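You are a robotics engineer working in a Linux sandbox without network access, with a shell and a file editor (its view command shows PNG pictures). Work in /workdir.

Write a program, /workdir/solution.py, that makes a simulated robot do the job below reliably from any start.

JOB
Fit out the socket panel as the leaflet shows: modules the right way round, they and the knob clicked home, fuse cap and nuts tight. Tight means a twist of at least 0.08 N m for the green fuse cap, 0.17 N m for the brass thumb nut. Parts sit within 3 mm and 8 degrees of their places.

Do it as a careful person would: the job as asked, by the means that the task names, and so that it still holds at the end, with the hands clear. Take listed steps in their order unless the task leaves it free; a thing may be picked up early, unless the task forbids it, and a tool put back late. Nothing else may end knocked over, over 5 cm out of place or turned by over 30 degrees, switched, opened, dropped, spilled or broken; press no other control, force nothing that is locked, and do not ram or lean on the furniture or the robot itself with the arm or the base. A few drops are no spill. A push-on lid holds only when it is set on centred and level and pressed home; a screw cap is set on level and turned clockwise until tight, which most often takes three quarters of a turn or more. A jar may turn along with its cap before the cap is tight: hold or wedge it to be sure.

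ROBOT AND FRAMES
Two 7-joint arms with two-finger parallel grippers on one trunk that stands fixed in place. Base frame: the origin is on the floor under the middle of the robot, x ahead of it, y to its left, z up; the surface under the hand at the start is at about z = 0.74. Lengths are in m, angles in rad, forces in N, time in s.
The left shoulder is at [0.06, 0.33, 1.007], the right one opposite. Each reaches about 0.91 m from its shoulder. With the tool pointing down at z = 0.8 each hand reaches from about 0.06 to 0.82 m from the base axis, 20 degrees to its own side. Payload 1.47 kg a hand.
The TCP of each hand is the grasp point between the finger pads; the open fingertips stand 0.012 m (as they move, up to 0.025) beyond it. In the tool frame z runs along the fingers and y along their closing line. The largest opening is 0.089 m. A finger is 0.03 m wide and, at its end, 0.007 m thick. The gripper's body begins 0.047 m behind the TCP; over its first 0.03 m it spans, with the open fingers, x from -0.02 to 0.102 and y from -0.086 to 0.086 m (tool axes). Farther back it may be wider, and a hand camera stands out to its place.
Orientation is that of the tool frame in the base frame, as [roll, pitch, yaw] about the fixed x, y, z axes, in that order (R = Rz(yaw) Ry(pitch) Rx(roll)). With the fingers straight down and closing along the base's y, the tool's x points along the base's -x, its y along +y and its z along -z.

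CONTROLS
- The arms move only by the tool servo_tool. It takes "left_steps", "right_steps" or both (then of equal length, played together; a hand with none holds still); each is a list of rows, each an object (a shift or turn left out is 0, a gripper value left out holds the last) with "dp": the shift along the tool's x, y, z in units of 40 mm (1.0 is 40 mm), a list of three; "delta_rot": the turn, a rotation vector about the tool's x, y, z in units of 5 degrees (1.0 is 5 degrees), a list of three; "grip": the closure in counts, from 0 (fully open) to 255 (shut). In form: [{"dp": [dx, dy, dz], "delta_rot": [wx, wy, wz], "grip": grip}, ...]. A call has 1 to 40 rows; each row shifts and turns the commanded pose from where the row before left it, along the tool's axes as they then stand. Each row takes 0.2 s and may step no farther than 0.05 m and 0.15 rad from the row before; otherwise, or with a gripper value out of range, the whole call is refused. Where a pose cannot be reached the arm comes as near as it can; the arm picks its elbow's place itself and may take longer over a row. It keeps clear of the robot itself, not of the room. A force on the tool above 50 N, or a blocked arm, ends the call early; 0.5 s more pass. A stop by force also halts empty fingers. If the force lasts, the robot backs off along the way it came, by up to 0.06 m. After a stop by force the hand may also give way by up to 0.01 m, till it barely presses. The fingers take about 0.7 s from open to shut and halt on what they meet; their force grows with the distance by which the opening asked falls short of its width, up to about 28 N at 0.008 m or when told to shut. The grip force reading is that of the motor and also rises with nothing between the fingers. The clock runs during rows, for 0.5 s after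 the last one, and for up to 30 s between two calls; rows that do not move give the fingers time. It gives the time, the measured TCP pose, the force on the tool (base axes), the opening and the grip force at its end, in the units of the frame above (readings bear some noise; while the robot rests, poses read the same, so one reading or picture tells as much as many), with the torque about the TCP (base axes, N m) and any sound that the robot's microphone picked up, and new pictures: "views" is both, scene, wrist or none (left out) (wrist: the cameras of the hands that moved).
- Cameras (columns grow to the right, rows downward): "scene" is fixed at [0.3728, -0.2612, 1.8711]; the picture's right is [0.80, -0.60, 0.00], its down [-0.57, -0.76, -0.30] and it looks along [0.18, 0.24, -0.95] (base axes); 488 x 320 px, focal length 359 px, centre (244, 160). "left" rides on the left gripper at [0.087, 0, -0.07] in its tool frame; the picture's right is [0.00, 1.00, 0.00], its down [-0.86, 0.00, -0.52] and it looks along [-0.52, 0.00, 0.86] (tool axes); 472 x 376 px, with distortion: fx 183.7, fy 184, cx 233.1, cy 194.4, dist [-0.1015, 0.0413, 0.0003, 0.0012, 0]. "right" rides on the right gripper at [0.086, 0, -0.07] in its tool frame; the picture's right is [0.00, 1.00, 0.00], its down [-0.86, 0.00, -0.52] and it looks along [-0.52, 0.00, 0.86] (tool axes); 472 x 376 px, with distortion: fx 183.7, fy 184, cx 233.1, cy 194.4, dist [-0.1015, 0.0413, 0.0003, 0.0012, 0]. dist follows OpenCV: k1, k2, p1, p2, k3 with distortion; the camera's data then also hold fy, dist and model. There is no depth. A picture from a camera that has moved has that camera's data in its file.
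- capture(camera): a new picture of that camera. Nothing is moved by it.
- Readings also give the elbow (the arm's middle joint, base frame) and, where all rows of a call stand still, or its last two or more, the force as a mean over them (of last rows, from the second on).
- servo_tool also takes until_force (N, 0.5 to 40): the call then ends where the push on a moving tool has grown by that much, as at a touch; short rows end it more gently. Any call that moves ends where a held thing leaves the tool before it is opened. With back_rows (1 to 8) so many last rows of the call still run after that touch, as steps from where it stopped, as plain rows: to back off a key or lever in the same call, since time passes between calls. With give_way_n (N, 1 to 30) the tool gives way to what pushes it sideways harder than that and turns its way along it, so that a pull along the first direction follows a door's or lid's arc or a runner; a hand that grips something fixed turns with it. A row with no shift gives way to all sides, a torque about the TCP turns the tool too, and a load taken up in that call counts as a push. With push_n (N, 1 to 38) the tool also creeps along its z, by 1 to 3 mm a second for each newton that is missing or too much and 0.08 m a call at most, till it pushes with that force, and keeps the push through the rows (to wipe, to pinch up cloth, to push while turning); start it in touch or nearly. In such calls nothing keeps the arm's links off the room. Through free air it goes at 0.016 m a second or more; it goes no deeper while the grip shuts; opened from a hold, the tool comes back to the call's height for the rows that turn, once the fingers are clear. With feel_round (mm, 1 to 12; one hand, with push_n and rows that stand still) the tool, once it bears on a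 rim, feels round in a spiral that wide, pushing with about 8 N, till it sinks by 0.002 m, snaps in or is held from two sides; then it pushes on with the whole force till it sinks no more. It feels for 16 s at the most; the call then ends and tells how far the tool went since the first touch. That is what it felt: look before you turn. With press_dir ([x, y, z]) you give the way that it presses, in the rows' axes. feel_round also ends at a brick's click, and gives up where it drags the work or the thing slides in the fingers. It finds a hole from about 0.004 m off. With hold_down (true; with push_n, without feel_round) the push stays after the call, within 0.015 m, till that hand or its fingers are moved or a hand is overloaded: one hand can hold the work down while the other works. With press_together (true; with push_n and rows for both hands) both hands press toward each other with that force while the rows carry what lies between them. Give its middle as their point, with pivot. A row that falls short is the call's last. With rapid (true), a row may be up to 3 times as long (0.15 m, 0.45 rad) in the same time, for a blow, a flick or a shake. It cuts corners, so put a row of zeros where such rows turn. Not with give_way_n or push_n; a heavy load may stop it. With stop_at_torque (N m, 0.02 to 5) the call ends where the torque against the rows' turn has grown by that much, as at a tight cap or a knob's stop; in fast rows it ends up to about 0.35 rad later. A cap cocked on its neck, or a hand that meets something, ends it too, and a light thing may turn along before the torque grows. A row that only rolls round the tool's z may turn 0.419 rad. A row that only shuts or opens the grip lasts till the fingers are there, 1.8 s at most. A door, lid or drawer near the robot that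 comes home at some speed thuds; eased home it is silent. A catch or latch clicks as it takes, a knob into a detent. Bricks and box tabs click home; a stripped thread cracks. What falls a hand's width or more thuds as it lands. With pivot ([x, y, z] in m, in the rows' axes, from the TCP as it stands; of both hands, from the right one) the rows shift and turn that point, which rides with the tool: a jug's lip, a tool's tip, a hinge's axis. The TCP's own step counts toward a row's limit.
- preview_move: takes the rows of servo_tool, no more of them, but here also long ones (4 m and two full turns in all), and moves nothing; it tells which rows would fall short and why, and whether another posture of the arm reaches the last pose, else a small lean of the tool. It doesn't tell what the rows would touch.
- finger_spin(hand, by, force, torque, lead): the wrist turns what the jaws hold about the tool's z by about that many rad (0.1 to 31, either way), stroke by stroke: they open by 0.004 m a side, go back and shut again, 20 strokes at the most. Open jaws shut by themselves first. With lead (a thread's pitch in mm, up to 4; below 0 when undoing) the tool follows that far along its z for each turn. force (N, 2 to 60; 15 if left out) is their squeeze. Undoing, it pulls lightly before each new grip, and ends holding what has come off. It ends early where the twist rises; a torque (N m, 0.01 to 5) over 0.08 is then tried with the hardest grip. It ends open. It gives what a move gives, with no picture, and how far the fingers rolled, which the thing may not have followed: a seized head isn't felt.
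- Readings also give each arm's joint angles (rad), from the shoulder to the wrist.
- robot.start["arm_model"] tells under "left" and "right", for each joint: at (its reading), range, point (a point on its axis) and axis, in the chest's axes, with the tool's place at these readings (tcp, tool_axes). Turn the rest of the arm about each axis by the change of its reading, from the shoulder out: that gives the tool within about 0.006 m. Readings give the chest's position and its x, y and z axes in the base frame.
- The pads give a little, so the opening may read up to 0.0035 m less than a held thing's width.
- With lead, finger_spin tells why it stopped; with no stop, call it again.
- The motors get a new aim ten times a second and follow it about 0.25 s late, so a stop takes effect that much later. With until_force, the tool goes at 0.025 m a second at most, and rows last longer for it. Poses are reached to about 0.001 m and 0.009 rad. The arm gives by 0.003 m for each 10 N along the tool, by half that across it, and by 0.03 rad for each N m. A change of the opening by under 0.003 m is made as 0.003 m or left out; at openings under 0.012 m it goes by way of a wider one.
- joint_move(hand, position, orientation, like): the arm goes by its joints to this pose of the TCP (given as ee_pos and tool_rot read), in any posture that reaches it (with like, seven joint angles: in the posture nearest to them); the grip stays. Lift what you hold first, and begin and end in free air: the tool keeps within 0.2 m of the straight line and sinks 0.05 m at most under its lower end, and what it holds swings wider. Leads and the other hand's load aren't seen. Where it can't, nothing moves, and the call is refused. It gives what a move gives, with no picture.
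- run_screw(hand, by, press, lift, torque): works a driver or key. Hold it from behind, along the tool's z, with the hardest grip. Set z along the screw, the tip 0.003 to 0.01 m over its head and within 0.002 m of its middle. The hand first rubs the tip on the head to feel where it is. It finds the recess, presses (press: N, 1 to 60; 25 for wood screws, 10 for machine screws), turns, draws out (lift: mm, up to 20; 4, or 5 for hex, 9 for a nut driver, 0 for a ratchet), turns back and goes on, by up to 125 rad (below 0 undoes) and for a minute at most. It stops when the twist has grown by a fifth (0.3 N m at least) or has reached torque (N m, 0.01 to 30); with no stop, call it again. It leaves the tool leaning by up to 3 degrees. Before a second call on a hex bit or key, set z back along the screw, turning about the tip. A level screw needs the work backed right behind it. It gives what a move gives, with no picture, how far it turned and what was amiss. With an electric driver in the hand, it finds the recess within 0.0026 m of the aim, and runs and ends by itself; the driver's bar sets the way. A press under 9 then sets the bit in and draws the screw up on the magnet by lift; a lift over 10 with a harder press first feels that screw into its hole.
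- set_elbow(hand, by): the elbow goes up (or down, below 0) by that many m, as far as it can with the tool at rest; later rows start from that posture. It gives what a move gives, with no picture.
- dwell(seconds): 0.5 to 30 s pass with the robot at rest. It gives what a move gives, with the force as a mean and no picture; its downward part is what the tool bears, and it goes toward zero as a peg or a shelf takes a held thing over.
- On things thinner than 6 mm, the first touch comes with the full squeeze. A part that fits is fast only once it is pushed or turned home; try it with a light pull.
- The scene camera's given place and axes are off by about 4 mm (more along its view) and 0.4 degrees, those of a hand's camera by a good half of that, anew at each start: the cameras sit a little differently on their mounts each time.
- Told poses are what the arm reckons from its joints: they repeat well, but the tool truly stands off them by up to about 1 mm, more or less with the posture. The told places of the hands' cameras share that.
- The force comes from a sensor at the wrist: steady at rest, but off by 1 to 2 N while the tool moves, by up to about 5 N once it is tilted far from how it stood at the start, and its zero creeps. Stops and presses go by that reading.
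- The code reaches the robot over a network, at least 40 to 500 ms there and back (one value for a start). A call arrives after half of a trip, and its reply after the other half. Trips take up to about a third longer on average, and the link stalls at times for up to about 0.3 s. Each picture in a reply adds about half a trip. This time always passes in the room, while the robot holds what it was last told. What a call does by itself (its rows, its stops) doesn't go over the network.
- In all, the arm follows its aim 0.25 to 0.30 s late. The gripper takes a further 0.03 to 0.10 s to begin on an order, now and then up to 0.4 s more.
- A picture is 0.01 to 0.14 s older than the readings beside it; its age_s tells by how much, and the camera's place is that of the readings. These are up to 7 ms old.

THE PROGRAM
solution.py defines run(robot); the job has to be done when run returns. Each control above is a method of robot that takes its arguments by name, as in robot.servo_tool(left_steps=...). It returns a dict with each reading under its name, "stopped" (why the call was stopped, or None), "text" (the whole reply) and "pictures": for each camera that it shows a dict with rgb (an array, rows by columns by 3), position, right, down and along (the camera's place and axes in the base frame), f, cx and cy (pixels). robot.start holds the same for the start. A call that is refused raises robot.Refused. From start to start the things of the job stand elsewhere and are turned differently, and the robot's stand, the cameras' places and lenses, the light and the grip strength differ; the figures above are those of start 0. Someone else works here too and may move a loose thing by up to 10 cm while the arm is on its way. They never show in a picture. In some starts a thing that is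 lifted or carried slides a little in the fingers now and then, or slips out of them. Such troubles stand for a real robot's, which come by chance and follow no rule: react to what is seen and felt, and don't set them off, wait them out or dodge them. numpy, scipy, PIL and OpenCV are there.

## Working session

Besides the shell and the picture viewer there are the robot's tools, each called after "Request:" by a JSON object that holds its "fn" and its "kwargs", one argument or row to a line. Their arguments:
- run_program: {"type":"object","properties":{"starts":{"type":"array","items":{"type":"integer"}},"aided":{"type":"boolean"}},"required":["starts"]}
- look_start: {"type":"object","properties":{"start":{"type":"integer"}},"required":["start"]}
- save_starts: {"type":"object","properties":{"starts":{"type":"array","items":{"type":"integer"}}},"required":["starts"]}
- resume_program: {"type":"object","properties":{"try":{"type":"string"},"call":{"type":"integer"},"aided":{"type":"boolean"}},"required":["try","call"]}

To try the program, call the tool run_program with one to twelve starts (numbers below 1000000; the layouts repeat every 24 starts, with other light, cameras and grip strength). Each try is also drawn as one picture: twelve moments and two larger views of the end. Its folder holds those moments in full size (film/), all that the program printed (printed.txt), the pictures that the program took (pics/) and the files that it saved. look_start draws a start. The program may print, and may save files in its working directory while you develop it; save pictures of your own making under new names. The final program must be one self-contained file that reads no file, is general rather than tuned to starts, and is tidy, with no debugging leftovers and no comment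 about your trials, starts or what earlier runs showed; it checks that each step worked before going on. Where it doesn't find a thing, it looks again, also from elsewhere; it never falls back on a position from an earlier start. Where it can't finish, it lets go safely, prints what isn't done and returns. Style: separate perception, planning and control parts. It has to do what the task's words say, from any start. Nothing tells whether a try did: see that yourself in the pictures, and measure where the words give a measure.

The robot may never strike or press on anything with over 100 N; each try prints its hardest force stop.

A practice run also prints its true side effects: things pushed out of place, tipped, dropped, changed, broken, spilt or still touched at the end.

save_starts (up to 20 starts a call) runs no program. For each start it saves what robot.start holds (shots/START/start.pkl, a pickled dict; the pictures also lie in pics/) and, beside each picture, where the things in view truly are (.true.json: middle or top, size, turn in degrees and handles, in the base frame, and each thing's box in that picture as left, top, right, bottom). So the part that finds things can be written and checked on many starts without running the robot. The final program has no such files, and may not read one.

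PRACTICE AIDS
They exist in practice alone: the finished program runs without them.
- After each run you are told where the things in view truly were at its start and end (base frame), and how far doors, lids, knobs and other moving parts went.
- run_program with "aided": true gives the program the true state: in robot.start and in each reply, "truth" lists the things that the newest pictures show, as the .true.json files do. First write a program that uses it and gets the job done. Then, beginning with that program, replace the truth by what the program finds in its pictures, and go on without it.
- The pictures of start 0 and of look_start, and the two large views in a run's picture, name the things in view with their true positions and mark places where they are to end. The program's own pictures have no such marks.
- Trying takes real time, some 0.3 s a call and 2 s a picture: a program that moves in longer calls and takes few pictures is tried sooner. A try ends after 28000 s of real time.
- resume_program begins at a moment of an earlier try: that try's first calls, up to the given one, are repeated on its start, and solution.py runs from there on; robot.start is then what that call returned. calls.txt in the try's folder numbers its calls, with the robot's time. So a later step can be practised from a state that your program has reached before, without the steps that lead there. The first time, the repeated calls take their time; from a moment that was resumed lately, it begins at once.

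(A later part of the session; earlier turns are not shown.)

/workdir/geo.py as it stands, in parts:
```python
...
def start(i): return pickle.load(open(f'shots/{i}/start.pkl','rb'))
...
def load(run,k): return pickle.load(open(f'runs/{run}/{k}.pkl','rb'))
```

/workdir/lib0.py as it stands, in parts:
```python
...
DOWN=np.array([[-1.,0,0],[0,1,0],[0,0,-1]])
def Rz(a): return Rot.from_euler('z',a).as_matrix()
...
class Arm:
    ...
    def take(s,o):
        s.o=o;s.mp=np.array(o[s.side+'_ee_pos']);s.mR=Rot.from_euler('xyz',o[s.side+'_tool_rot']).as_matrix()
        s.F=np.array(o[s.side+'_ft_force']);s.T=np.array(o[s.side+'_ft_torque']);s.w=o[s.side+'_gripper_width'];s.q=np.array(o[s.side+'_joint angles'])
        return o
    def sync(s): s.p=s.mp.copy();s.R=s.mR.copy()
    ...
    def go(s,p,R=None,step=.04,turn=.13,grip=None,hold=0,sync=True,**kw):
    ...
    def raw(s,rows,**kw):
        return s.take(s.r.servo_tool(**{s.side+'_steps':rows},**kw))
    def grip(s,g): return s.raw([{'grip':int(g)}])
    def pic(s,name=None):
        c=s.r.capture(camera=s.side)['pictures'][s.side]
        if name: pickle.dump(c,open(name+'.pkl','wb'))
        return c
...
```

View /workdir/v/a.png

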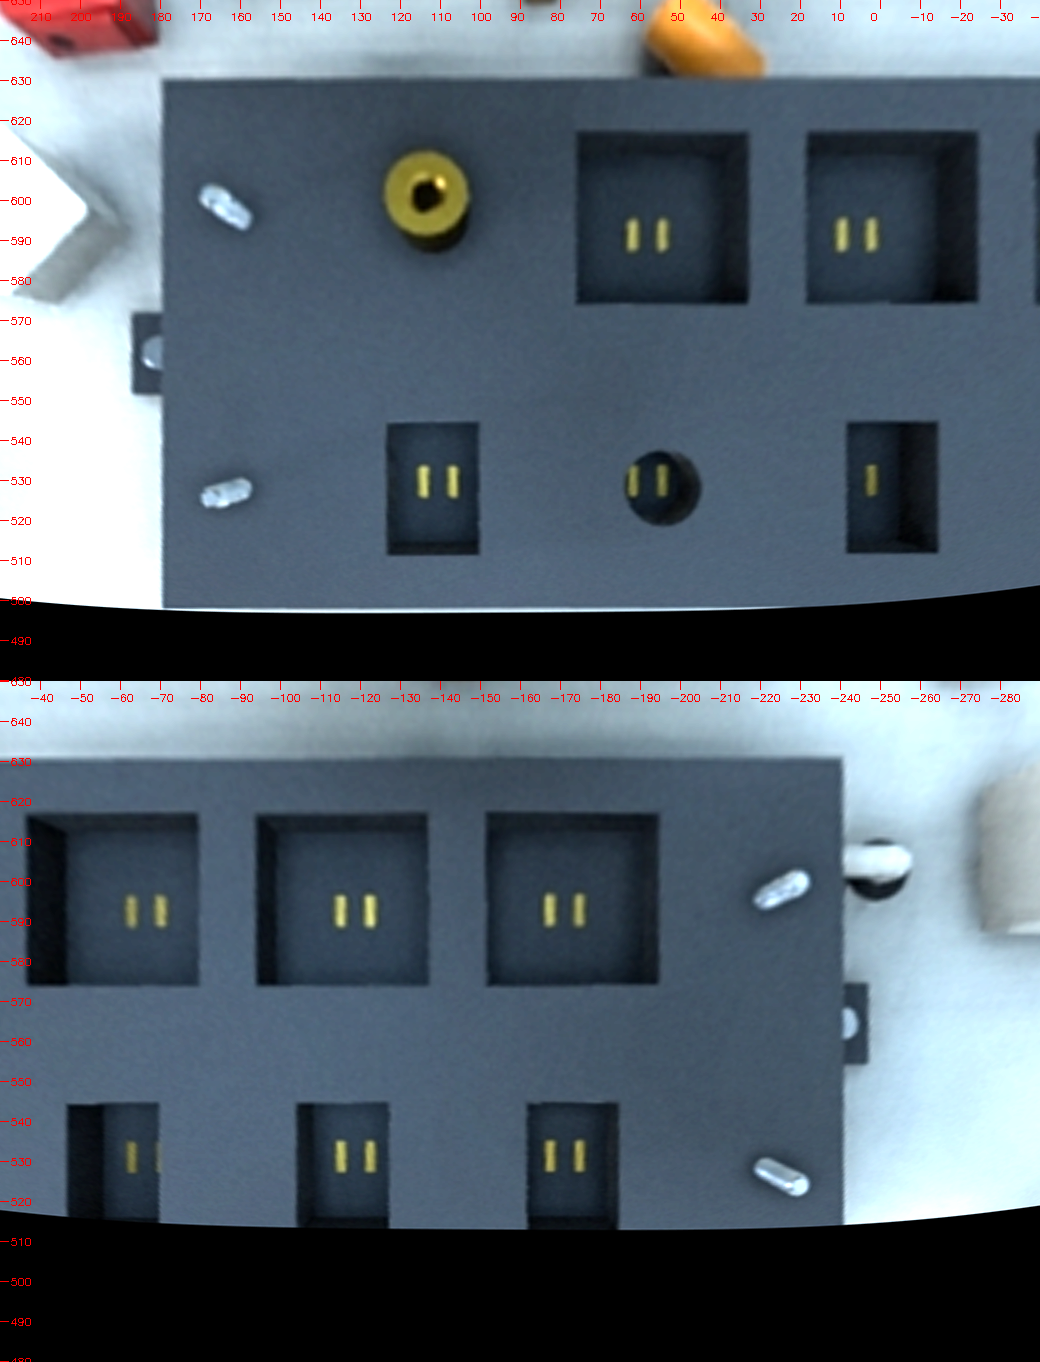

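```bash
cd /workdir; cat >> lib0.py <<'E'
def tip(w): return np.interp(w,[0,.006,.01,.03,.04,.0508,.0607,.0747,.0887],[.0245,.025,.0254,.0253,.0243,.023,.0214,.0174,.0124])
def cnt(w): return int(np.clip(round(255*(1-w/.0887)),0,255))
def say(a,tag):
    o=a.o;ex=[l for l in o['text'].split('\n') if not l.startswith(('left_','right_','chest','clock','left joints','right joints'))]
    print(tag,'t',o['clock'],'p',a.mp,'rot',np.round(Rot.from_matrix(a.mR@DOWN.T).as_euler('xyz')/D,1),'F',a.F,'T',a.T,'w',a.w,o[a.side+'_grip_force'],ex)
def yawgo(a,p,psi,**k):
    cur=getattr(a,'psi',0);n=int(abs(psi-cur)//100)+1;p0=a.p.copy();p=np.array(p,float)
    for i in range(1,n+1): a.go(p0+(p-p0)*i/n,Rz((cur+(psi-cur)*i/n)*D)@DOWN,sync=False,**k)
    a.psi=psi
def pick(a,x,y,ztip,psi,w,name=None):
    a.go([a.p[0],a.p[1],max(a.p[2],.87)],sync=False)
    yawgo(a,[x,y,.87],psi,grip=cnt(w+.014))
    if name:a.pic(name+'a')
    a.go([x,y,ztip+tip(w)+.015],sync=False);a.go([x,y,ztip+tip(w)],step=.005,sync=False)
    if name:a.pic(name+'b')
    a.grip(255);say(a,'grip')
    a.go([x,y,.86],sync=False);say(a,'lift')
    if name:a.pic(name+'c')
Z=[{'dp':[0,0,0]}]
def insert(a,x,y,z,psi,w,push=30,feel=4,name=None):
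    yawgo(a,[x,y,.86],psi);a.go([x,y,z+.005],hold=2,sync=False);say(a,'above')
    if name:a.pic(name+'d')
    a.go([x,y,z-.03],step=.003,until_force=4,sync=False);say(a,'touch')
    a.raw(Z*5,push_n=push,feel_round=feel);say(a,'feel')
    a.raw(Z*3);say(a,'rest')
def release(a,w,name=None):
    a.grip(cnt(w+.008));a.sync();a.go([a.p[0],a.p[1],.87]);say(a,'up')
    if name:a.pic(name+'e')
def truth(a):
    o=a.raw(Z,views='both')
    for t in o['truth']['things'] if isinstance(o['truth'],dict) else o['truth']: print({k:v for k,v in t.items() if k not in('box',)})
E
cat lib0.py > solution.py; cat >> solution.py <<'E'
def run(robot):
    r=Arm(robot,'right');l=Arm(robot,'left')
    l.go([.35,.45,1.1],DOWN)
    Y=lambda k:-.03+.1425-.057*k
    pick(r,.48,-.328,.759,-71,.042,'S');insert(r,.594,Y(2),.770+.019+tip(.042),-90,.042,name='S');release(r,.042,'S')
    pick(r,.54,-.409,.759,-101,.042);insert(r,.594+.0015,Y(3)+.0015,.770+.019+tip(.042),-90,.042);release(r,.042)
    pick(r,.621,-.383,.759,-109,.042,'T');insert(r,.594,Y(1),.770+.019+tip(.042),-90,.042,name='T');release(r,.042,'T')
    pick(r,.621,-.443,.745,0,.02,'K');insert(r,.594,Y(1),.797+.005+tip(.02),-20,.02,name='K');release(r,.02,'K')
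    yawgo(r,[.4,-.4,1.0],0)
    pick(l,.509,.284,.759,24,.022,'W');insert(l,.526,Y(2),.770+.019+tip(.022),0,.022,name='W');release(l,.022,'W')
    truth(l)
E
```

```text
(no output)
```

Request:
{"fn": "run_program", "kwargs": {
  "starts": [1],
  "aided": true
}}

```text
start 1: the program ran to its end; ended at 147 s after 88 calls; force stops 0; side effects: none; picture: runs/006_start1/film.png
truly, at the start (base frame, m): white cartridge fuse middle [0.767, 0.285, 0.76], turned 85.0 degrees; narrow cover plate middle [0.7, -0.03, 0.756], turned -90.0 degrees; wide cover plate middle [0.78, -0.03, 0.756], turned -90.0 degrees; white socket module middle [0.48, -0.328, 0.756], turned -71.0 degrees; white socket module middle [0.54, -0.409, 0.756], turned -101.0 degrees; white socket module middle [0.613, -0.317, 0.756], turned -90.0 degrees; grey charger module middle [0.544, -0.511, 0.756], turned -131.0 degrees; blue timer module middle [0.621, -0.383, 0.761], turned -109.0 degrees; white switch module middle [0.509, 0.284, 0.757], turned -66.0 degrees; white switch module middle [0.584, 0.382, 0.751], turned -106.0 degrees; white switch module middle [0.602, 0.227, 0.751], turned 45.0 degrees; white switch module middle [0.648, 0.343, 0.757], turned -74.0 degrees; red switch module middle [0.668, 0.213, 0.751], turned -172.0 degrees; amber pilot light middle [0.649, 0.037, 0.749], turned -135.0 degrees; black timer knob middle [0.621, -0.443, 0.748], turned 95.0 degrees; green fuse cap middle [0.626, 0.291, 0.754], turned -22.0 degrees
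truly, at the end (base frame, m): white cartridge fuse middle [0.767, 0.285, 0.76], turned 85.0 degrees; narrow cover plate middle [0.7, -0.03, 0.756], turned -90.0 degrees; wide cover plate middle [0.78, -0.03, 0.756], turned -90.0 degrees; white socket module middle [0.596, -0.001, 0.77], turned -89.0 degrees; white socket module middle [0.596, -0.059, 0.774], turned -90.0 degrees; white socket module middle [0.613, -0.317, 0.756], turned -90.0 degrees; grey charger module middle [0.544, -0.511, 0.756], turned -131.0 degrees; blue timer module middle [0.596, 0.056, 0.775], turned -90.0 degrees; white switch module middle [0.529, -0.001, 0.775], turned -90.0 degrees; white switch module middle [0.584, 0.382, 0.751], turned -106.0 degrees; white switch module middle [0.602, 0.227, 0.751], turned 45.0 degrees; white switch module middle [0.648, 0.343, 0.757], turned -74.0 degrees; red switch module middle [0.668, 0.213, 0.751], turned -172.0 degrees; amber pilot light middle [0.649, 0.037, 0.749], turned -135.0 degrees; black timer knob middle [0.596, 0.056, 0.795], turned 77.0 degrees; green fuse cap middle [0.626, 0.291, 0.754], turned -22.0 degrees
[]
up t 145.3 p [ 0.53   -0.0013  0.8696] rot [-0.7  0.7  0.2] F [ 0.2 -0.3 -0.6] T [0.03 0.05 0.01] w 0.03 0.0 []
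{'name': 'white cartridge fuse', 'centre': [0.767, 0.285, 0.76], 'size': [0.006, 0.006, 0.032], 'yaw': 85.0, 'tilt': 0, 'foot_top_z': [0.744, 0.776]}
{'name': 'narrow cover plate', 'centre': [0.7, -0.03, 0.756], 'size': [0.41, 0.046, 0.008], 'yaw': -90.0, 'tilt': 0, 'foot_top_z': [0.752, 0.76]}
{'name': 'wide cover plate', 'centre': [0.78, -0.03, 0.756], 'size': [0.41, 0.056, 0.008], 'yaw': -90.0, 'tilt': 0, 'foot_top_z': [0.752, 0.76]}
{'name': 'white socket module', 'centre': [0.596, -0.001, 0.77], 'size': [0.042, 0.042, 0.032], 'yaw': -89.0, 'tilt': 1, 'foot_top_z': [0.754, 0.787]}
{'name': 'white socket module', 'centre': [0.596, -0.059, 0.774], 'size': [0.042, 0.042, 0.032], 'yaw': -90.0, 'tilt': 1, 'foot_top_z': [0.758, 0.79]}
{'name': 'white socket module', 'centre': [0.613, -0.317, 0.756], 'size': [0.042, 0.042, 0.032], 'yaw': -90.0, 'tilt': 0, 'foot_top_z': [0.74, 0.772]}
{'name': 'blue timer module', 'centre': [0.596, 0.056, 0.775], 'size': [0.042, 0.042, 0.042], 'yaw': -90.0, 'tilt': 0, 'foot_top_z': [0.754, 0.796]}
{'name': 'white switch module', 'centre': [0.529, -0.001, 0.775], 'size': [0.022, 0.032, 0.035], 'yaw': -90.0, 'tilt': 1, 'foot_top_z': [0.757, 0.793]}
{'name': 'white switch module', 'centre': [0.584, 0.382, 0.751], 'size': [0.022, 0.032, 0.035], 'yaw': -106.0, 'tilt': 90, 'foot_top_z': [0.74, 0.762]}
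{'name': 'white switch module', 'centre': [0.602, 0.227, 0.751], 'size': [0.022, 0.032, 0.035], 'yaw': 45.0, 'tilt': 90, 'foot_top_z': [0.74, 0.762]}
{'name': 'white switch module', 'centre': [0.648, 0.343, 0.757], 'size': [0.022, 0.032, 0.035], 'yaw': -74.0, 'tilt': 0, 'foot_top_z': [0.74, 0.775]}
{'name': 'red switch module', 'centre': [0.668, 0.213, 0.751], 'size': [0.022, 0.032, 0.035], 'yaw': -172.0, 'tilt': 90, 'foot_top_z': [0.74, 0.762]}
{'name': 'amber pilot light', 'centre': [0.649, 0.037, 0.749], 'size': [0.018, 0.018, 0.033], 'yaw': -135.0, 'tilt': 90, 'foot_top_z': [0.74, 0.758]}
{'name': 'black timer knob', 'centre': [0.596, 0.056, 0.795], 'size': [0.024, 0.024, 0.016], 'yaw': 77.0, 'tilt': 0, 'foot_top_z': [0.787, 0.803]}
{'name': 'green fuse cap', 'centre': [0.626, 0.291, 0.754], 'size': [0.025, 0.025, 0.028], 'yaw': -22.0, 'tilt': 0, 'foot_top_z': [0.74, 0.767]}
{'name': 'brass thumb nut', 'centre': [0.746, -0.281, 0.746], 'size': [0.025, 0.025, 0.013], 'yaw': 66.0, 'tilt': 0, 'foot_top_z': [0.74, 0.753]}
```

```bash
cd /workdir; grep -v "^{" $(ls -d runs/* | tail -1)/printed.txt | cut -c1-420
```

```text
grip t 11.1 p [ 0.48   -0.3279  0.7824] rot [ -0.    0.2 -71.1] F [-0.1 -0.2  0.1] T [ 0.03 -0.04  0.  ] w 0.042 28.0 []
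lift t 12.4 p [ 0.4801 -0.3279  0.8595] rot [ -0.1   0.2 -71. ] F [ 0.  -0.1 -0.2] T [ 0.02 -0.01  0.  ] w 0.042 27.8 []
above t 16.9 p [ 0.5938 -0.0011  0.8173] rot [ -0.    0.  -89.9] F [-0.2 -0.1 -0.4] T [ 0.02 -0.02  0.  ] w 0.042 27.8 []
touch t 19.3 p [ 0.5953 -0.0014  0.807 ] rot [  0.5   0.2 -89.9] F [2.5 1.3 0. ] T [ 0.06 -0.12  0.  ] w 0.042 27.1 ["stopped in row 6 (right hand): the force on the tool changed by as much as was asked; the commanded pose now lies on the row's line, as far along as the tool got"]
feel t 23.6 p [ 5.960e-01 -6.000e-04  7.962e-01] rot [ -0.9  -0.8 -89.6] F [ 3.   1.1 -4. ] T [ 0.11 -0.18 -0.01] w 0.042 27.5 ['the right tool went since the first touch: [0.0006, 0.0006, -0.0102]', 'heard: snap', 'stopped in row 5 (right hand): it sank and bears again, or is held from two sides; the commanded pose is now the measured one']
rest t 25.0 p [ 5.959e-01 -6.000e-04  7.962e-01] rot [ -0.8  -0.8 -89.6] F [ 3.8  1.1 -4.6] T [ 0.17 -0.02  0.03] w 0.042 27.6 []
up t 27.5 p [ 5.961e-01 -4.000e-04  8.704e-01] rot [ -0.7  -0.8 -89.6] F [-0.1  0.  -0.2] T [-0.01 -0.01  0.  ] w 0.05 0.0 []
grip t 36.2 p [ 0.5392 -0.4087  0.7832] rot [   0.    -0.2 -100.9] F [-0.1  0.   0. ] T [ 0.   -0.02  0.  ] w 0.042 27.3 []
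lift t 37.3 p [ 0.5386 -0.4087  0.8599] rot [-1.000e-01 -2.000e-01 -1.009e+02] F [-0.1 -0.4 -0.7] T [ 0.07 -0.03  0.  ] w 0.042 27.8 []
above t 41.4 p [ 0.5949 -0.0573  0.8181] rot [  0.3  -0.1 -90. ] F [-0.1 -0.3 -0.1] T [ 0.05 -0.02  0.  ] w 0.042 27.9 []
touch t 43.3 p [ 0.5956 -0.0577  0.808 ] rot [  0.3  -0.1 -90. ] F [ 0.6 -0.4  0.1] T [ 0.01 -0.01  0.  ] w 0.042 27.3 ["stopped in row 6 (right hand): the force on the tool changed by as much as was asked; the commanded pose now lies on the row's line, as far along as the tool got"]
feel t 49.3 p [ 0.5954 -0.058   0.8012] rot [  0.5   0.3 -90.5] F [ 0.4  0.5 -1.1] T [0.04 0.   0.  ] w 0.042 28.1 ['the right tool went since the first touch: [-0.0002, -0.0004, -0.0062]', 'stopped in row 5 (right hand): it sank and bears again, or is held from two sides; the commanded pose is now the measured one']
rest t 50.6 p [ 0.5954 -0.058   0.8012] rot [  0.5   0.3 -90.5] F [-0.5  0.  -0.6] T [ 0.04 -0.08  0.02] w 0.042 27.7 []
up t 53.0 p [ 0.5953 -0.0578  0.8694] rot [  0.5   0.3 -90.5] F [ 0.2 -0.3 -0.6] T [0.03 0.02 0.01] w 0.05 0.0 []
grip t 61.5 p [ 0.622  -0.383   0.7832] rot [ 2.000e-01  1.000e-01 -1.087e+02] F [ 0.2 -0.3 -0.3] T [0.04 0.02 0.01] w 0.042 28.1 []
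lift t 62.8 p [ 0.621  -0.3829  0.8602] rot [ 2.000e-01  1.000e-01 -1.087e+02] F [ 0.  -0.4 -0.3] T [ 0.06 -0.01  0.01] w 0.042 27.6 []
above t 69.3 p [0.5941 0.0558 0.8179] rot [ -0.2   0.1 -89.9] F [ 0.3 -0.1 -0.6] T [0.02 0.03 0.  ] w 0.042 27.7 []
touch t 71.3 p [0.5944 0.0558 0.813 ] rot [ -0.2   0.1 -89.9] F [ 0.6 -0.4  0.1] T [ 0.03  0.02 -0.01] w 0.042 27.9 ["stopped in row 4 (right hand): the force on the tool changed by as much as was asked; the commanded pose now lies on the row's line, as far along as the tool got"]
feel t 75.3 p [0.5958 0.0561 0.7968] rot [  0.1  -0.1 -89.7] F [ 1.  -0.5  0.1] T [-0.02  0.15  0.04] w 0.042 27.7 ['the right tool went since the first touch: [0.0001, 0.0002, -0.0105]', 'heard: snap', 'stopped in row 5 (right hand): it sank and bears again, or is held from two sides; the commanded pose is now the measured one']
rest t 76.6 p [0.5958 0.0561 0.7968] rot [  0.1  -0.1 -89.7] F [ 0.7 -0.3 -0.6] T [ 0.11  0.03 -0.01] w 0.042 27.8 []
up t 78.9 p [0.5963 0.0554 0.8696] rot [  0.1  -0.1 -89.7] F [-0.2 -0.1 -0.5] T [ 0.   -0.03  0.  ] w 0.05 0.1 []
grip t 89.9 p [ 0.6215 -0.4432  0.7703] rot [ 0.1  0.1 -0.1] F [-0.1  0.1  0.1] T [-0.03 -0.01  0.  ] w 0.024 27.9 []
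lift t 91.3 p [ 0.6205 -0.4431  0.8599] rot [ 0.1  0.1 -0.1] F [ 0.   0.  -0.5] T [-0.02 -0.01 -0.01] w 0.024 27.1 []
above t 96.5 p [0.5942 0.0555 0.8323] rot [ -0.1  -0.1 -20. ] F [ 0.1  0.1 -0.4] T [-0.01  0.02  0.  ] w 0.024 28.0 []
touch t 98.4 p [0.5946 0.0556 0.8253] rot [ -0.1  -0.1 -20. ] F [ 0.7 -0.2  0.1] T [ 0.05 -0.07  0.  ] w 0.024 27.7 ["stopped in row 4 (right hand): the force on the tool changed by as much as was asked; the commanded pose now lies on the row's line, as far along as the tool got"]
feel t 109.0 p [0.5964 0.0564 0.8119] rot [ -0.7   0.3 -20.3] F [ 0.6  0.  -0.1] T [ 0.12 -0.03  0.  ] w 0.0235 28.4 ['the right tool went since the first touch: [0.0007, 0.0002, -0.0066]', 'heard: snap', 'stopped in row 5 (right hand): it sank and bears again, or is held from two sides; the commanded pose is now the measured one']
rest t 110.3 p [0.5964 0.0564 0.8119] rot [ -0.7   0.3 -20.3] F [-0.3 -0.4  0.2] T [ 0.08 -0.03  0.  ] w 0.0235 28.0 []
up t 112.6 p [0.5972 0.0565 0.8695] rot [ -0.7   0.3 -20.2] F [ 0.3 -0.4 -0.4] T [ 0.05  0.03 -0.01] w 0.028 0.0 []
grip t 126.0 p [0.5095 0.2842 0.7849] rot [-0.  0. 24.] F [ 0.3 -0.4  0.1] T [0.05 0.08 0.  ] w 0.022 28.1 []
lift t 127.1 p [0.509  0.2846 0.8602] rot [-0.  0. 24.] F [ 0.1 -0.3 -0.5] T [0.04 0.04 0.  ] w 0.022 27.6 []
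above t 131.5 p [ 0.5262 -0.0013  0.8194] rot [-0.2 -0.1 -0.1] F [ 0.2 -0.1 -0.4] T [0.   0.03 0.  ] w 0.022 28.5 []
touch t 133.5 p [ 0.527  -0.0015  0.8151] rot [-0.2 -0.1 -0.1] F [ 0.2 -0.1  0.4] T [0.07 0.07 0.  ] w 0.022 27.8 ["stopped in row 4 (left hand): the force on the tool changed by as much as was asked; the commanded pose now lies on the row's line, as far along as the tool got"]
feel t 141.6 p [ 0.5301 -0.002   0.8023] rot [-0.7  0.6  0.1] F [ 1.1 -0.4 -1. ] T [0.04 0.   0.  ] w 0.022 27.8 ['the left tool went since the first touch: [0.0031, -0.0003, -0.0125]', 'stopped in row 5 (left hand): it sank and bears again, or is held from two sides; the commanded pose is now the measured one']
rest t 142.9 p [ 0.5301 -0.002   0.8023] rot [-0.7  0.7  0.2] F [0.  0.2 0.2] T [0.03 0.05 0.01] w 0.022 27.5 []
up t 145.3 p [ 0.53   -0.0013  0.8696] rot [-0.7  0.7  0.2] F [ 0.2 -0.3 -0.6] T [0.03 0.05 0.01] w 0.03 0.0 []
```

```bash
cd /workdir; cat >> lib0.py <<'E'
def tr(a,*names):
    o=a.raw(Z,views='both')
    for t in o['truth']:
        if any(n in t['name'] for n in names): print('   TRUE',t['name'],t['centre'],t['yaw'],t['tilt'],t['foot_top_z'],{k:v for k,v in t.items() if k not in('name','centre','yaw','tilt','foot_top_z','size','box')})
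def spin(a,**k):
    a.take(a.r.finger_spin(hand=a.side,**k));say(a,'spin');a.sync()
def home(a,p):
    a.take(a.r.joint_move(hand=a.side,position=list(p),orientation=[np.pi,0,np.pi],like=a.r.start[a.side+'_joint angles']));a.sync();a.psi=0;say(a,'home')
E
cat lib0.py > solution.py; cat >> solution.py <<'E'
def run(robot):
    r=Arm(robot,'right');l=Arm(robot,'left')
    r.go([.35,-.45,1.1],DOWN)
    Y=lambda k:-.03+.1425-.057*k
    pick(l,.767,.285,.764,0,.006,'F');insert(l,.596,Y(0),.788+.020+tip(.006),0,.006,push=10,name='F');tr(l,'fuse');release(l,.006,'F');tr(l,'fuse')
    pick(l,.626,.291,.753,0,.022,'C');insert(l,.596,Y(0),.800+.013+tip(.022),0,.022,push=8,name='C');tr(l,'fuse')
    spin(l,by=12,lead=1.5,torque=.12);tr(l,'fuse')
    spin(l,by=12,lead=1.5,torque=.12);tr(l,'fuse')
    l.go([l.p[0],l.p[1],.9]);l.pic('Ce');home(l,[.5,.1,.95])
    pick(l,.70,.0,.7535,90,.046,'N');tr(l,'narrow')
    insert(l,.529,0,.790+.0015+tip(.046),90,.046,push=10,name='N');tr(l,'narrow');release(l,.046,'N');tr(l,'narrow')
    home(l,[.35,.45,1.1])
    pick(r,.746,-.281,.7445,0,.025,'U');tr(r,'nut');insert(r,.529,-.22,.790+.0045+tip(.025),0,.025,push=8,name='U');tr(r,'nut')
    spin(r,by=20,lead=1.5,torque=.22);tr(r,'nut')
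    spin(r,by=20,lead=1.5,torque=.22);tr(r,'nut')
    r.go([r.p[0],r.p[1],.86]);r.pic('Ue')
E
```

```text
(no output)
```

Request:
{"fn": "run_program", "kwargs": {
  "starts": [1],
  "aided": true
}}

```text
start 1: the program ran to its end; ended at 288 s after 89 calls; force stops 0; side effects: none; picture: runs/007_start1/film.png
truly, at the start (base frame, m): white cartridge fuse middle [0.767, 0.285, 0.76], turned 85.0 degrees; narrow cover plate middle [0.7, -0.03, 0.756], turned -90.0 degrees; wide cover plate middle [0.78, -0.03, 0.756], turned -90.0 degrees; white socket module middle [0.48, -0.328, 0.756], turned -71.0 degrees; white socket module middle [0.54, -0.409, 0.756], turned -101.0 degrees; white socket module middle [0.613, -0.317, 0.756], turned -90.0 degrees; grey charger module middle [0.544, -0.511, 0.756], turned -131.0 degrees; blue timer module middle [0.621, -0.383, 0.761], turned -109.0 degrees; white switch module middle [0.509, 0.284, 0.757], turned -66.0 degrees; white switch module middle [0.584, 0.382, 0.751], turned -106.0 degrees; white switch module middle [0.602, 0.227, 0.751], turned 45.0 degrees; white switch module middle [0.648, 0.343, 0.757], turned -74.0 degrees; red switch module middle [0.668, 0.213, 0.751], turned -172.0 degrees; amber pilot light middle [0.649, 0.037, 0.749], turned -135.0 degrees; black timer knob middle [0.621, -0.443, 0.748], turned 95.0 degrees; green fuse cap middle [0.626, 0.291, 0.754], turned -22.0 degrees
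truly, at the end (base frame, m): narrow cover plate middle [0.518, -0.029, 0.783], turned -93.0 degrees; wide cover plate middle [0.78, -0.03, 0.756], turned -90.0 degrees; white socket module middle [0.48, -0.328, 0.756], turned -71.0 degrees; white socket module middle [0.54, -0.409, 0.756], turned -101.0 degrees; white socket module middle [0.613, -0.317, 0.756], turned -90.0 degrees; grey charger module middle [0.544, -0.511, 0.756], turned -131.0 degrees; blue timer module middle [0.621, -0.383, 0.761], turned -109.0 degrees; white switch module middle [0.509, 0.284, 0.757], turned -66.0 degrees; white switch module middle [0.584, 0.382, 0.751], turned -106.0 degrees; white switch module middle [0.602, 0.227, 0.751], turned 45.0 degrees; white switch module middle [0.648, 0.343, 0.757], turned -74.0 degrees; red switch module middle [0.668, 0.213, 0.751], turned -172.0 degrees; amber pilot light middle [0.649, 0.037, 0.749], turned -135.0 degrees; black timer knob middle [0.621, -0.443, 0.748], turned 95.0 degrees; green fuse cap middle [0.596, 0.113, 0.793], turned -14.0 degrees; brass thumb nut middle [0.542, -0.231, 0.782], turned -111.0 degrees
2.2 88.5] F [ 0.1 -1.   0.4] T [-0.05  0.07 -0.01] w 0.046 27.5 ['the left tool went since the first touch: [-0.0016, -0.0006, -0.0103]', 'stopped in row 5 (left hand): it sank and bears again, or is held from two sides; the commanded pose is now the measured one']
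rest t 179.7 p [0.5259 0.0035 0.8054] rot [-0.5  2.2 88.5] F [0.4 0.4 0. ] T [-0.05  0.08  0.02] w 0.046 28.2 []
   TRUE narrow cover plate [0.525, -0.029, 0.783] -91.0 3 [0.77, 0.797] {}
up t 183.4 p [0.5258 0.0038 0.8704] rot [-0.5  2.2 88.5] F [ 0.4 -0.2  0.2] T [0.02 0.07 0.  ] w 0.0535 0.0 []
   TRUE narrow cover plate [0.525, -0.029, 0.783] -91.0 3 [0.77, 0.797] {}
home t 188.1 p [0.3499 0.4505 1.0989] rot [ 0.1 -0.1  0.1] F [ 0.3 -0.2  0.2] T [0.02 0.06 0.  ] w 0.0535 0.1 []
grip t 198.6 p [ 0.7472 -0.2813  0.77  ] rot [-0.  -0.1  0. ] F [-0.1 -0.7  0.2] T [ 0.05 -0.05 -0.01] w 0.0248 27.9 []
lift t 199.9 p [ 0.7467 -0.2817  0.8585] rot [-0.   0.1  0. ] F [-0.1 -0.3 -1.1] T [ 0.03 -0.02  0.  ] w 0.0248 27.8 []
   TRUE brass thumb nut [0.746, -0.282, 0.837] 67.0 0 [0.83, 0.843] {}
above t 205.6 p [ 0.5303 -0.2202  0.8262] rot [-0.1 -0.1  0.1] F [-0.7 -0.6  3.1] T [-0.01  0.   -0.01] w 0.0248 28.2 []
touch t 207.2 p [ 0.5302 -0.2202  0.8262] rot [-0.1 -0.1  0.1] F [-0.5 -0.4  1.1] T [-0.01  0.01 -0.01] w 0.0248 27.8 ["stopped in row 2 (right hand): the force on the tool changed by as much as was asked; the commanded pose now lies on the row's line, as far along as the tool got"]
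feel t 224.5 p [ 0.5295 -0.2179  0.8243] rot [-0.  -0.1  0.1] F [-2.9  0.4  8.8] T [-0.05  0.05 -0.03] w 0.0245 28.3 ['the right tool went since the first touch: [-0.0014, 0.0018, -0.0019]']
rest t 225.9 p [ 0.5297 -0.2179  0.8243] rot [-0.  -0.1  0.1] F [-2.3  0.5  8.5] T [-0.04  0.07 -0.02] w 0.0245 27.8 []
   TRUE brass thumb nut [0.529, -0.219, 0.803] 72.0 2 [0.796, 0.81] {}
   TRUE brass thumb nut [0.72, -0.366, 0.746] -20.0 0 [0.74, 0.753] {}
spin t 281.9 p [ 0.5306 -0.2241  0.8214] rot [-2.000e-01 -1.000e-01 -1.307e+02] F [ 0.   0.1 -0.2] T [-0.01  0.02 -0.01] w 0.0 22.6 ['fingers rolled: 14.835', 'strokes: 5', 'stopped: the grip shut on nothing']
   TRUE brass thumb nut [0.542, -0.231, 0.782] -111.0 90 [0.767, 0.797] {}
spin t 285.4 p [ 0.5306 -0.2241  0.8214] rot [-2.000e-01 -1.000e-01 -1.307e+02] F [ 0.2  0.1 -0.1] T [-0.02  0.04 -0.01] w 0.0 22.8 ['fingers rolled: 0.0', 'strokes: 0', 'stopped: the jaws are shut, and hold nothing']
   TRUE brass thumb nut [0.542, -0.231, 0.782] -111.0 90 [0.767, 0.797] {}
```

```bash
cd /workdir; grep -v "^{" $(ls -d runs/* | tail -1)/printed.txt | sed "s/; the commanded pose.*//" | cut -c1-520
```

```text
grip t 12.2 p [0.7673 0.284  0.7886] rot [-0.   0.1 -0.1] F [ 0.3 -0.1  0.1] T [0.01 0.03 0.01] w 0.0065 27.4 []
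lift t 13.6 p [0.7671 0.2839 0.8602] rot [-0.   0.  -0.1] F [ 0.1 -0.5  0.7] T [0.06 0.01 0.  ] w 0.0065 27.0 []
above t 17.6 p [0.5961 0.1121 0.8379] rot [-0.   0.1 -0.1] F [ 0.2  0.  -0.2] T [ 0.    0.04 -0.01] w 0.0065 27.3 []
touch t 20.8 p [0.5965 0.1119 0.8146] rot [-0.   0.1 -0.1] F [ 0.   0.2 -0.1] T [-0.02  0.01 -0.01] w 0.0065 27.0 ["stopped in row 11 (left hand): the force on the tool changed by as much as was asked
feel t 29.5 p [0.5942 0.1115 0.8145] rot [-0.2 -1.4  0.1] F [ 0.6  0.2 -0.2] T [0.03 0.02 0.01] w 0.006 27.1 ['the left tool went since the first touch: [-0.0021, -0.0003, -0.0001]', 'stopped in row 5 (left hand): it sank and bears again, or is held from two sides
rest t 30.8 p [0.5943 0.1113 0.8145] rot [-0.2 -1.4  0.1] F [-0.1  0.1  0. ] T [0.01 0.02 0.01] w 0.006 27.1 []
   TRUE white cartridge fuse [0.596, 0.112, 0.786] 82.0 3 [0.77, 0.802] {}
   TRUE green fuse cap [0.626, 0.291, 0.754] -22.0 0 [0.74, 0.767] {}
up t 34.4 p [0.5945 0.1116 0.8685] rot [-0.1 -1.4  0. ] F [ 0.1  0.1 -0.5] T [-0.01  0.03  0.  ] w 0.014 0.1 []
   TRUE white cartridge fuse [0.596, 0.112, 0.786] 82.0 0 [0.77, 0.802] {}
   TRUE green fuse cap [0.626, 0.291, 0.754] -22.0 0 [0.74, 0.767] {}
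grip t 44.8 p [0.6262 0.2908 0.778 ] rot [0. 0. 0.] F [ 0.3 -0.1 -0.1] T [0.02 0.05 0.  ] w 0.0248 27.8 []
lift t 46.3 p [0.626  0.2907 0.8595] rot [0. 0. 0.] F [ 0.2  0.  -0.3] T [ 0.    0.03 -0.01] w 0.0248 27.5 []
above t 49.8 p [0.5963 0.1126 0.8431] rot [0. 0. 0.] F [ 0.3 -0.2 -0.2] T [ 0.02  0.06 -0.01] w 0.0248 28.2 []
touch t 52.7 p [0.596  0.1118 0.8234] rot [0. 0. 0.] F [ 0.5 -0.4  0.3] T [0.02 0.06 0.  ] w 0.0248 27.9 ["stopped in row 9 (left hand): the force on the tool changed by as much as was asked
feel t 60.3 p [0.5955 0.1118 0.8233] rot [-0.2 -1.3  0.4] F [ 1.  -0.5 -0.2] T [0.02 0.01 0.01] w 0.0248 28.0 ['the left tool went since the first touch: [-0.0004, 0.0001, -0.0001]', 'stopped in row 5 (left hand): it sank and bears again, or is held from two sides
rest t 61.7 p [0.5955 0.1118 0.8233] rot [-0.2 -1.3  0.3] F [ 0.5 -0.4 -0.2] T [0.04 0.02 0.  ] w 0.0248 28.0 []
   TRUE white cartridge fuse [0.596, 0.112, 0.786] 82.0 0 [0.77, 0.802] {}
   TRUE green fuse cap [0.596, 0.113, 0.799] -21.0 0 [0.785, 0.813] {}
spin t 111.8 p [0.5965 0.1124 0.8203] rot [-0.6 -0.7 31.9] F [ 0.2 -0.1 -0.1] T [0.01 0.05 0.01] w 0.0375 0.1 ['fingers rolled: 12.008', 'strokes: 5']
   TRUE white cartridge fuse [0.596, 0.112, 0.786] 82.0 0 [0.77, 0.802] {}
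   TRUE green fuse cap [0.596, 0.113, 0.795] 13.0 0 [0.781, 0.809] {}
spin t 148.5 p [0.5959 0.112  0.8184] rot [-1.2 -0.7 54.3] F [ 0.5  0.1 -0.4] T [-0.02  0.09  0.01] w 0.038 0.0 ['fingers rolled: 6.475', 'strokes: 4', 'stopped: the twist at the wrist rose to the torque asked for']
   TRUE white cartridge fuse [0.596, 0.112, 0.786] 82.0 0 [0.77, 0.802] {}
   TRUE green fuse cap [0.596, 0.113, 0.793] -14.0 0 [0.779, 0.807] {}
home t 153.5 p [0.4994 0.1003 0.9495] rot [0.1 0.1 0. ] F [ 0.3 -0.2 -0.4] T [0.04 0.06 0.  ] w 0.038 0.0 []
grip t 163.7 p [0.6974 0.0012 0.7797] rot [-0.3  0.  88.5] F [ 0.3 -0.3 -0.1] T [ 0.03  0.13 -0.01] w 0.046 27.9 []
lift t 165.4 p [0.6964 0.0019 0.8619] rot [-0.3 -0.1 88.5] F [ 0.  -0.3 -2.1] T [0.09 0.02 0.  ] w 0.046 28.1 []
   TRUE narrow cover plate [0.696, -0.03, 0.838] -91.0 0 [0.834, 0.843] {}
above t 171.0 p [0.5264 0.0052 0.8203] rot [-0.2  0.2 88.5] F [ 0.2 -0.4 -1.1] T [0.09 0.05 0.01] w 0.046 28.1 []
touch t 173.0 p [0.5271 0.0048 0.8155] rot [-0.3  0.1 88.5] F [ 0.7 -0.3  0.1] T [ 0.05  0.07 -0.01] w 0.046 27.1 ["stopped in row 4 (left hand): the force on the tool changed by as much as was asked
feel t 177.6 p [0.5257 0.0037 0.8054] rot [-0.5  2.2 88.5] F [ 0.1 -1.   0.4] T [-0.05  0.07 -0.01] w 0.046 27.5 ['the left tool went since the first touch: [-0.0016, -0.0006, -0.0103]', 'stopped in row 5 (left hand): it sank and bears again, or is held from two sides
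rest t 179.7 p [0.5259 0.0035 0.8054] rot [-0.5  2.2 88.5] F [0.4 0.4 0. ] T [-0.05  0.08  0.02] w 0.046 28.2 []
   TRUE narrow cover plate [0.525, -0.029, 0.783] -91.0 3 [0.77, 0.797] {}
up t 183.4 p [0.5258 0.0038 0.8704] rot [-0.5  2.2 88.5] F [ 0.4 -0.2  0.2] T [0.02 0.07 0.  ] w 0.0535 0.0 []
   TRUE narrow cover plate [0.525, -0.029, 0.783] -91.0 3 [0.77, 0.797] {}
home t 188.1 p [0.3499 0.4505 1.0989] rot [ 0.1 -0.1  0.1] F [ 0.3 -0.2  0.2] T [0.02 0.06 0.  ] w 0.0535 0.1 []
grip t 198.6 p [ 0.7472 -0.2813  0.77  ] rot [-0.  -0.1  0. ] F [-0.1 -0.7  0.2] T [ 0.05 -0.05 -0.01] w 0.0248 27.9 []
lift t 199.9 p [ 0.7467 -0.2817  0.8585] rot [-0.   0.1  0. ] F [-0.1 -0.3 -1.1] T [ 0.03 -0.02  0.  ] w 0.0248 27.8 []
   TRUE brass thumb nut [0.746, -0.282, 0.837] 67.0 0 [0.83, 0.843] {}
above t 205.6 p [ 0.5303 -0.2202  0.8262] rot [-0.1 -0.1  0.1] F [-0.7 -0.6  3.1] T [-0.01  0.   -0.01] w 0.0248 28.2 []
touch t 207.2 p [ 0.5302 -0.2202  0.8262] rot [-0.1 -0.1  0.1] F [-0.5 -0.4  1.1] T [-0.01  0.01 -0.01] w 0.0248 27.8 ["stopped in row 2 (right hand): the force on the tool changed by as much as was asked
feel t 224.5 p [ 0.5295 -0.2179  0.8243] rot [-0.  -0.1  0.1] F [-2.9  0.4  8.8] T [-0.05  0.05 -0.03] w 0.0245 28.3 ['the right tool went since the first touch: [-0.0014, 0.0018, -0.0019]']
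rest t 225.9 p [ 0.5297 -0.2179  0.8243] rot [-0.  -0.1  0.1] F [-2.3  0.5  8.5] T [-0.04  0.07 -0.02] w 0.0245 27.8 []
   TRUE brass thumb nut [0.529, -0.219, 0.803] 72.0 2 [0.796, 0.81] {}
   TRUE brass thumb nut [0.72, -0.366, 0.746] -20.0 0 [0.74, 0.753] {}
spin t 281.9 p [ 0.5306 -0.2241  0.8214] rot [-2.000e-01 -1.000e-01 -1.307e+02] F [ 0.   0.1 -0.2] T [-0.01  0.02 -0.01] w 0.0 22.6 ['fingers rolled: 14.835', 'strokes: 5', 'stopped: the grip shut on nothing']
   TRUE brass thumb nut [0.542, -0.231, 0.782] -111.0 90 [0.767, 0.797] {}
spin t 285.4 p [ 0.5306 -0.2241  0.8214] rot [-2.000e-01 -1.000e-01 -1.307e+02] F [ 0.2  0.1 -0.1] T [-0.02  0.04 -0.01] w 0.0 22.8 ['fingers rolled: 0.0', 'strokes: 0', 'stopped: the jaws are shut, and hold nothing']
   TRUE brass thumb nut [0.542, -0.231, 0.782] -111.0 90 [0.767, 0.797] {}
```

```bash
cd /workdir; cat >> geo.py <<'E'
def sheet(items,box=None,s=2,cols=3,gain=1.4,out='v/a.png'):
    ims=[]
    for run,k in items:
        im=load(run,k)['rgb'][::-1,::-1,::-1]
        if box: im=im[box[1]:box[3],box[0]:box[2]]
        im=cv2.convertScaleAbs(cv2.resize(im,None,fx=s,fy=s,interpolation=cv2.INTER_CUBIC),alpha=gain)
        cv2.putText(im,k,(5,20),0,.7,(0,0,255),2);ims.append(im)
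    while len(ims)%cols: ims.append(ims[0]*0)
    cv2.imwrite(out,np.vstack([np.hstack(ims[j:j+cols]) for j in range(0,len(ims),cols)]))
E
python3 - <<'E'
from geo import *
a='006_start1';b='007_start1'
sheet([(a,k) for k in 'Sa Sd Ta Td Kc Kd Wa Wd'.split()]+[(b,k) for k in 'Fa Fd Cd Uc'.split()],box=(165,105,315,255),s=3,cols=4)
sheet([(b,k) for k in 'Na Nd'.split()],s=1.9,cols=2,out='v/b.png')
E
```

```text
(no output)
```

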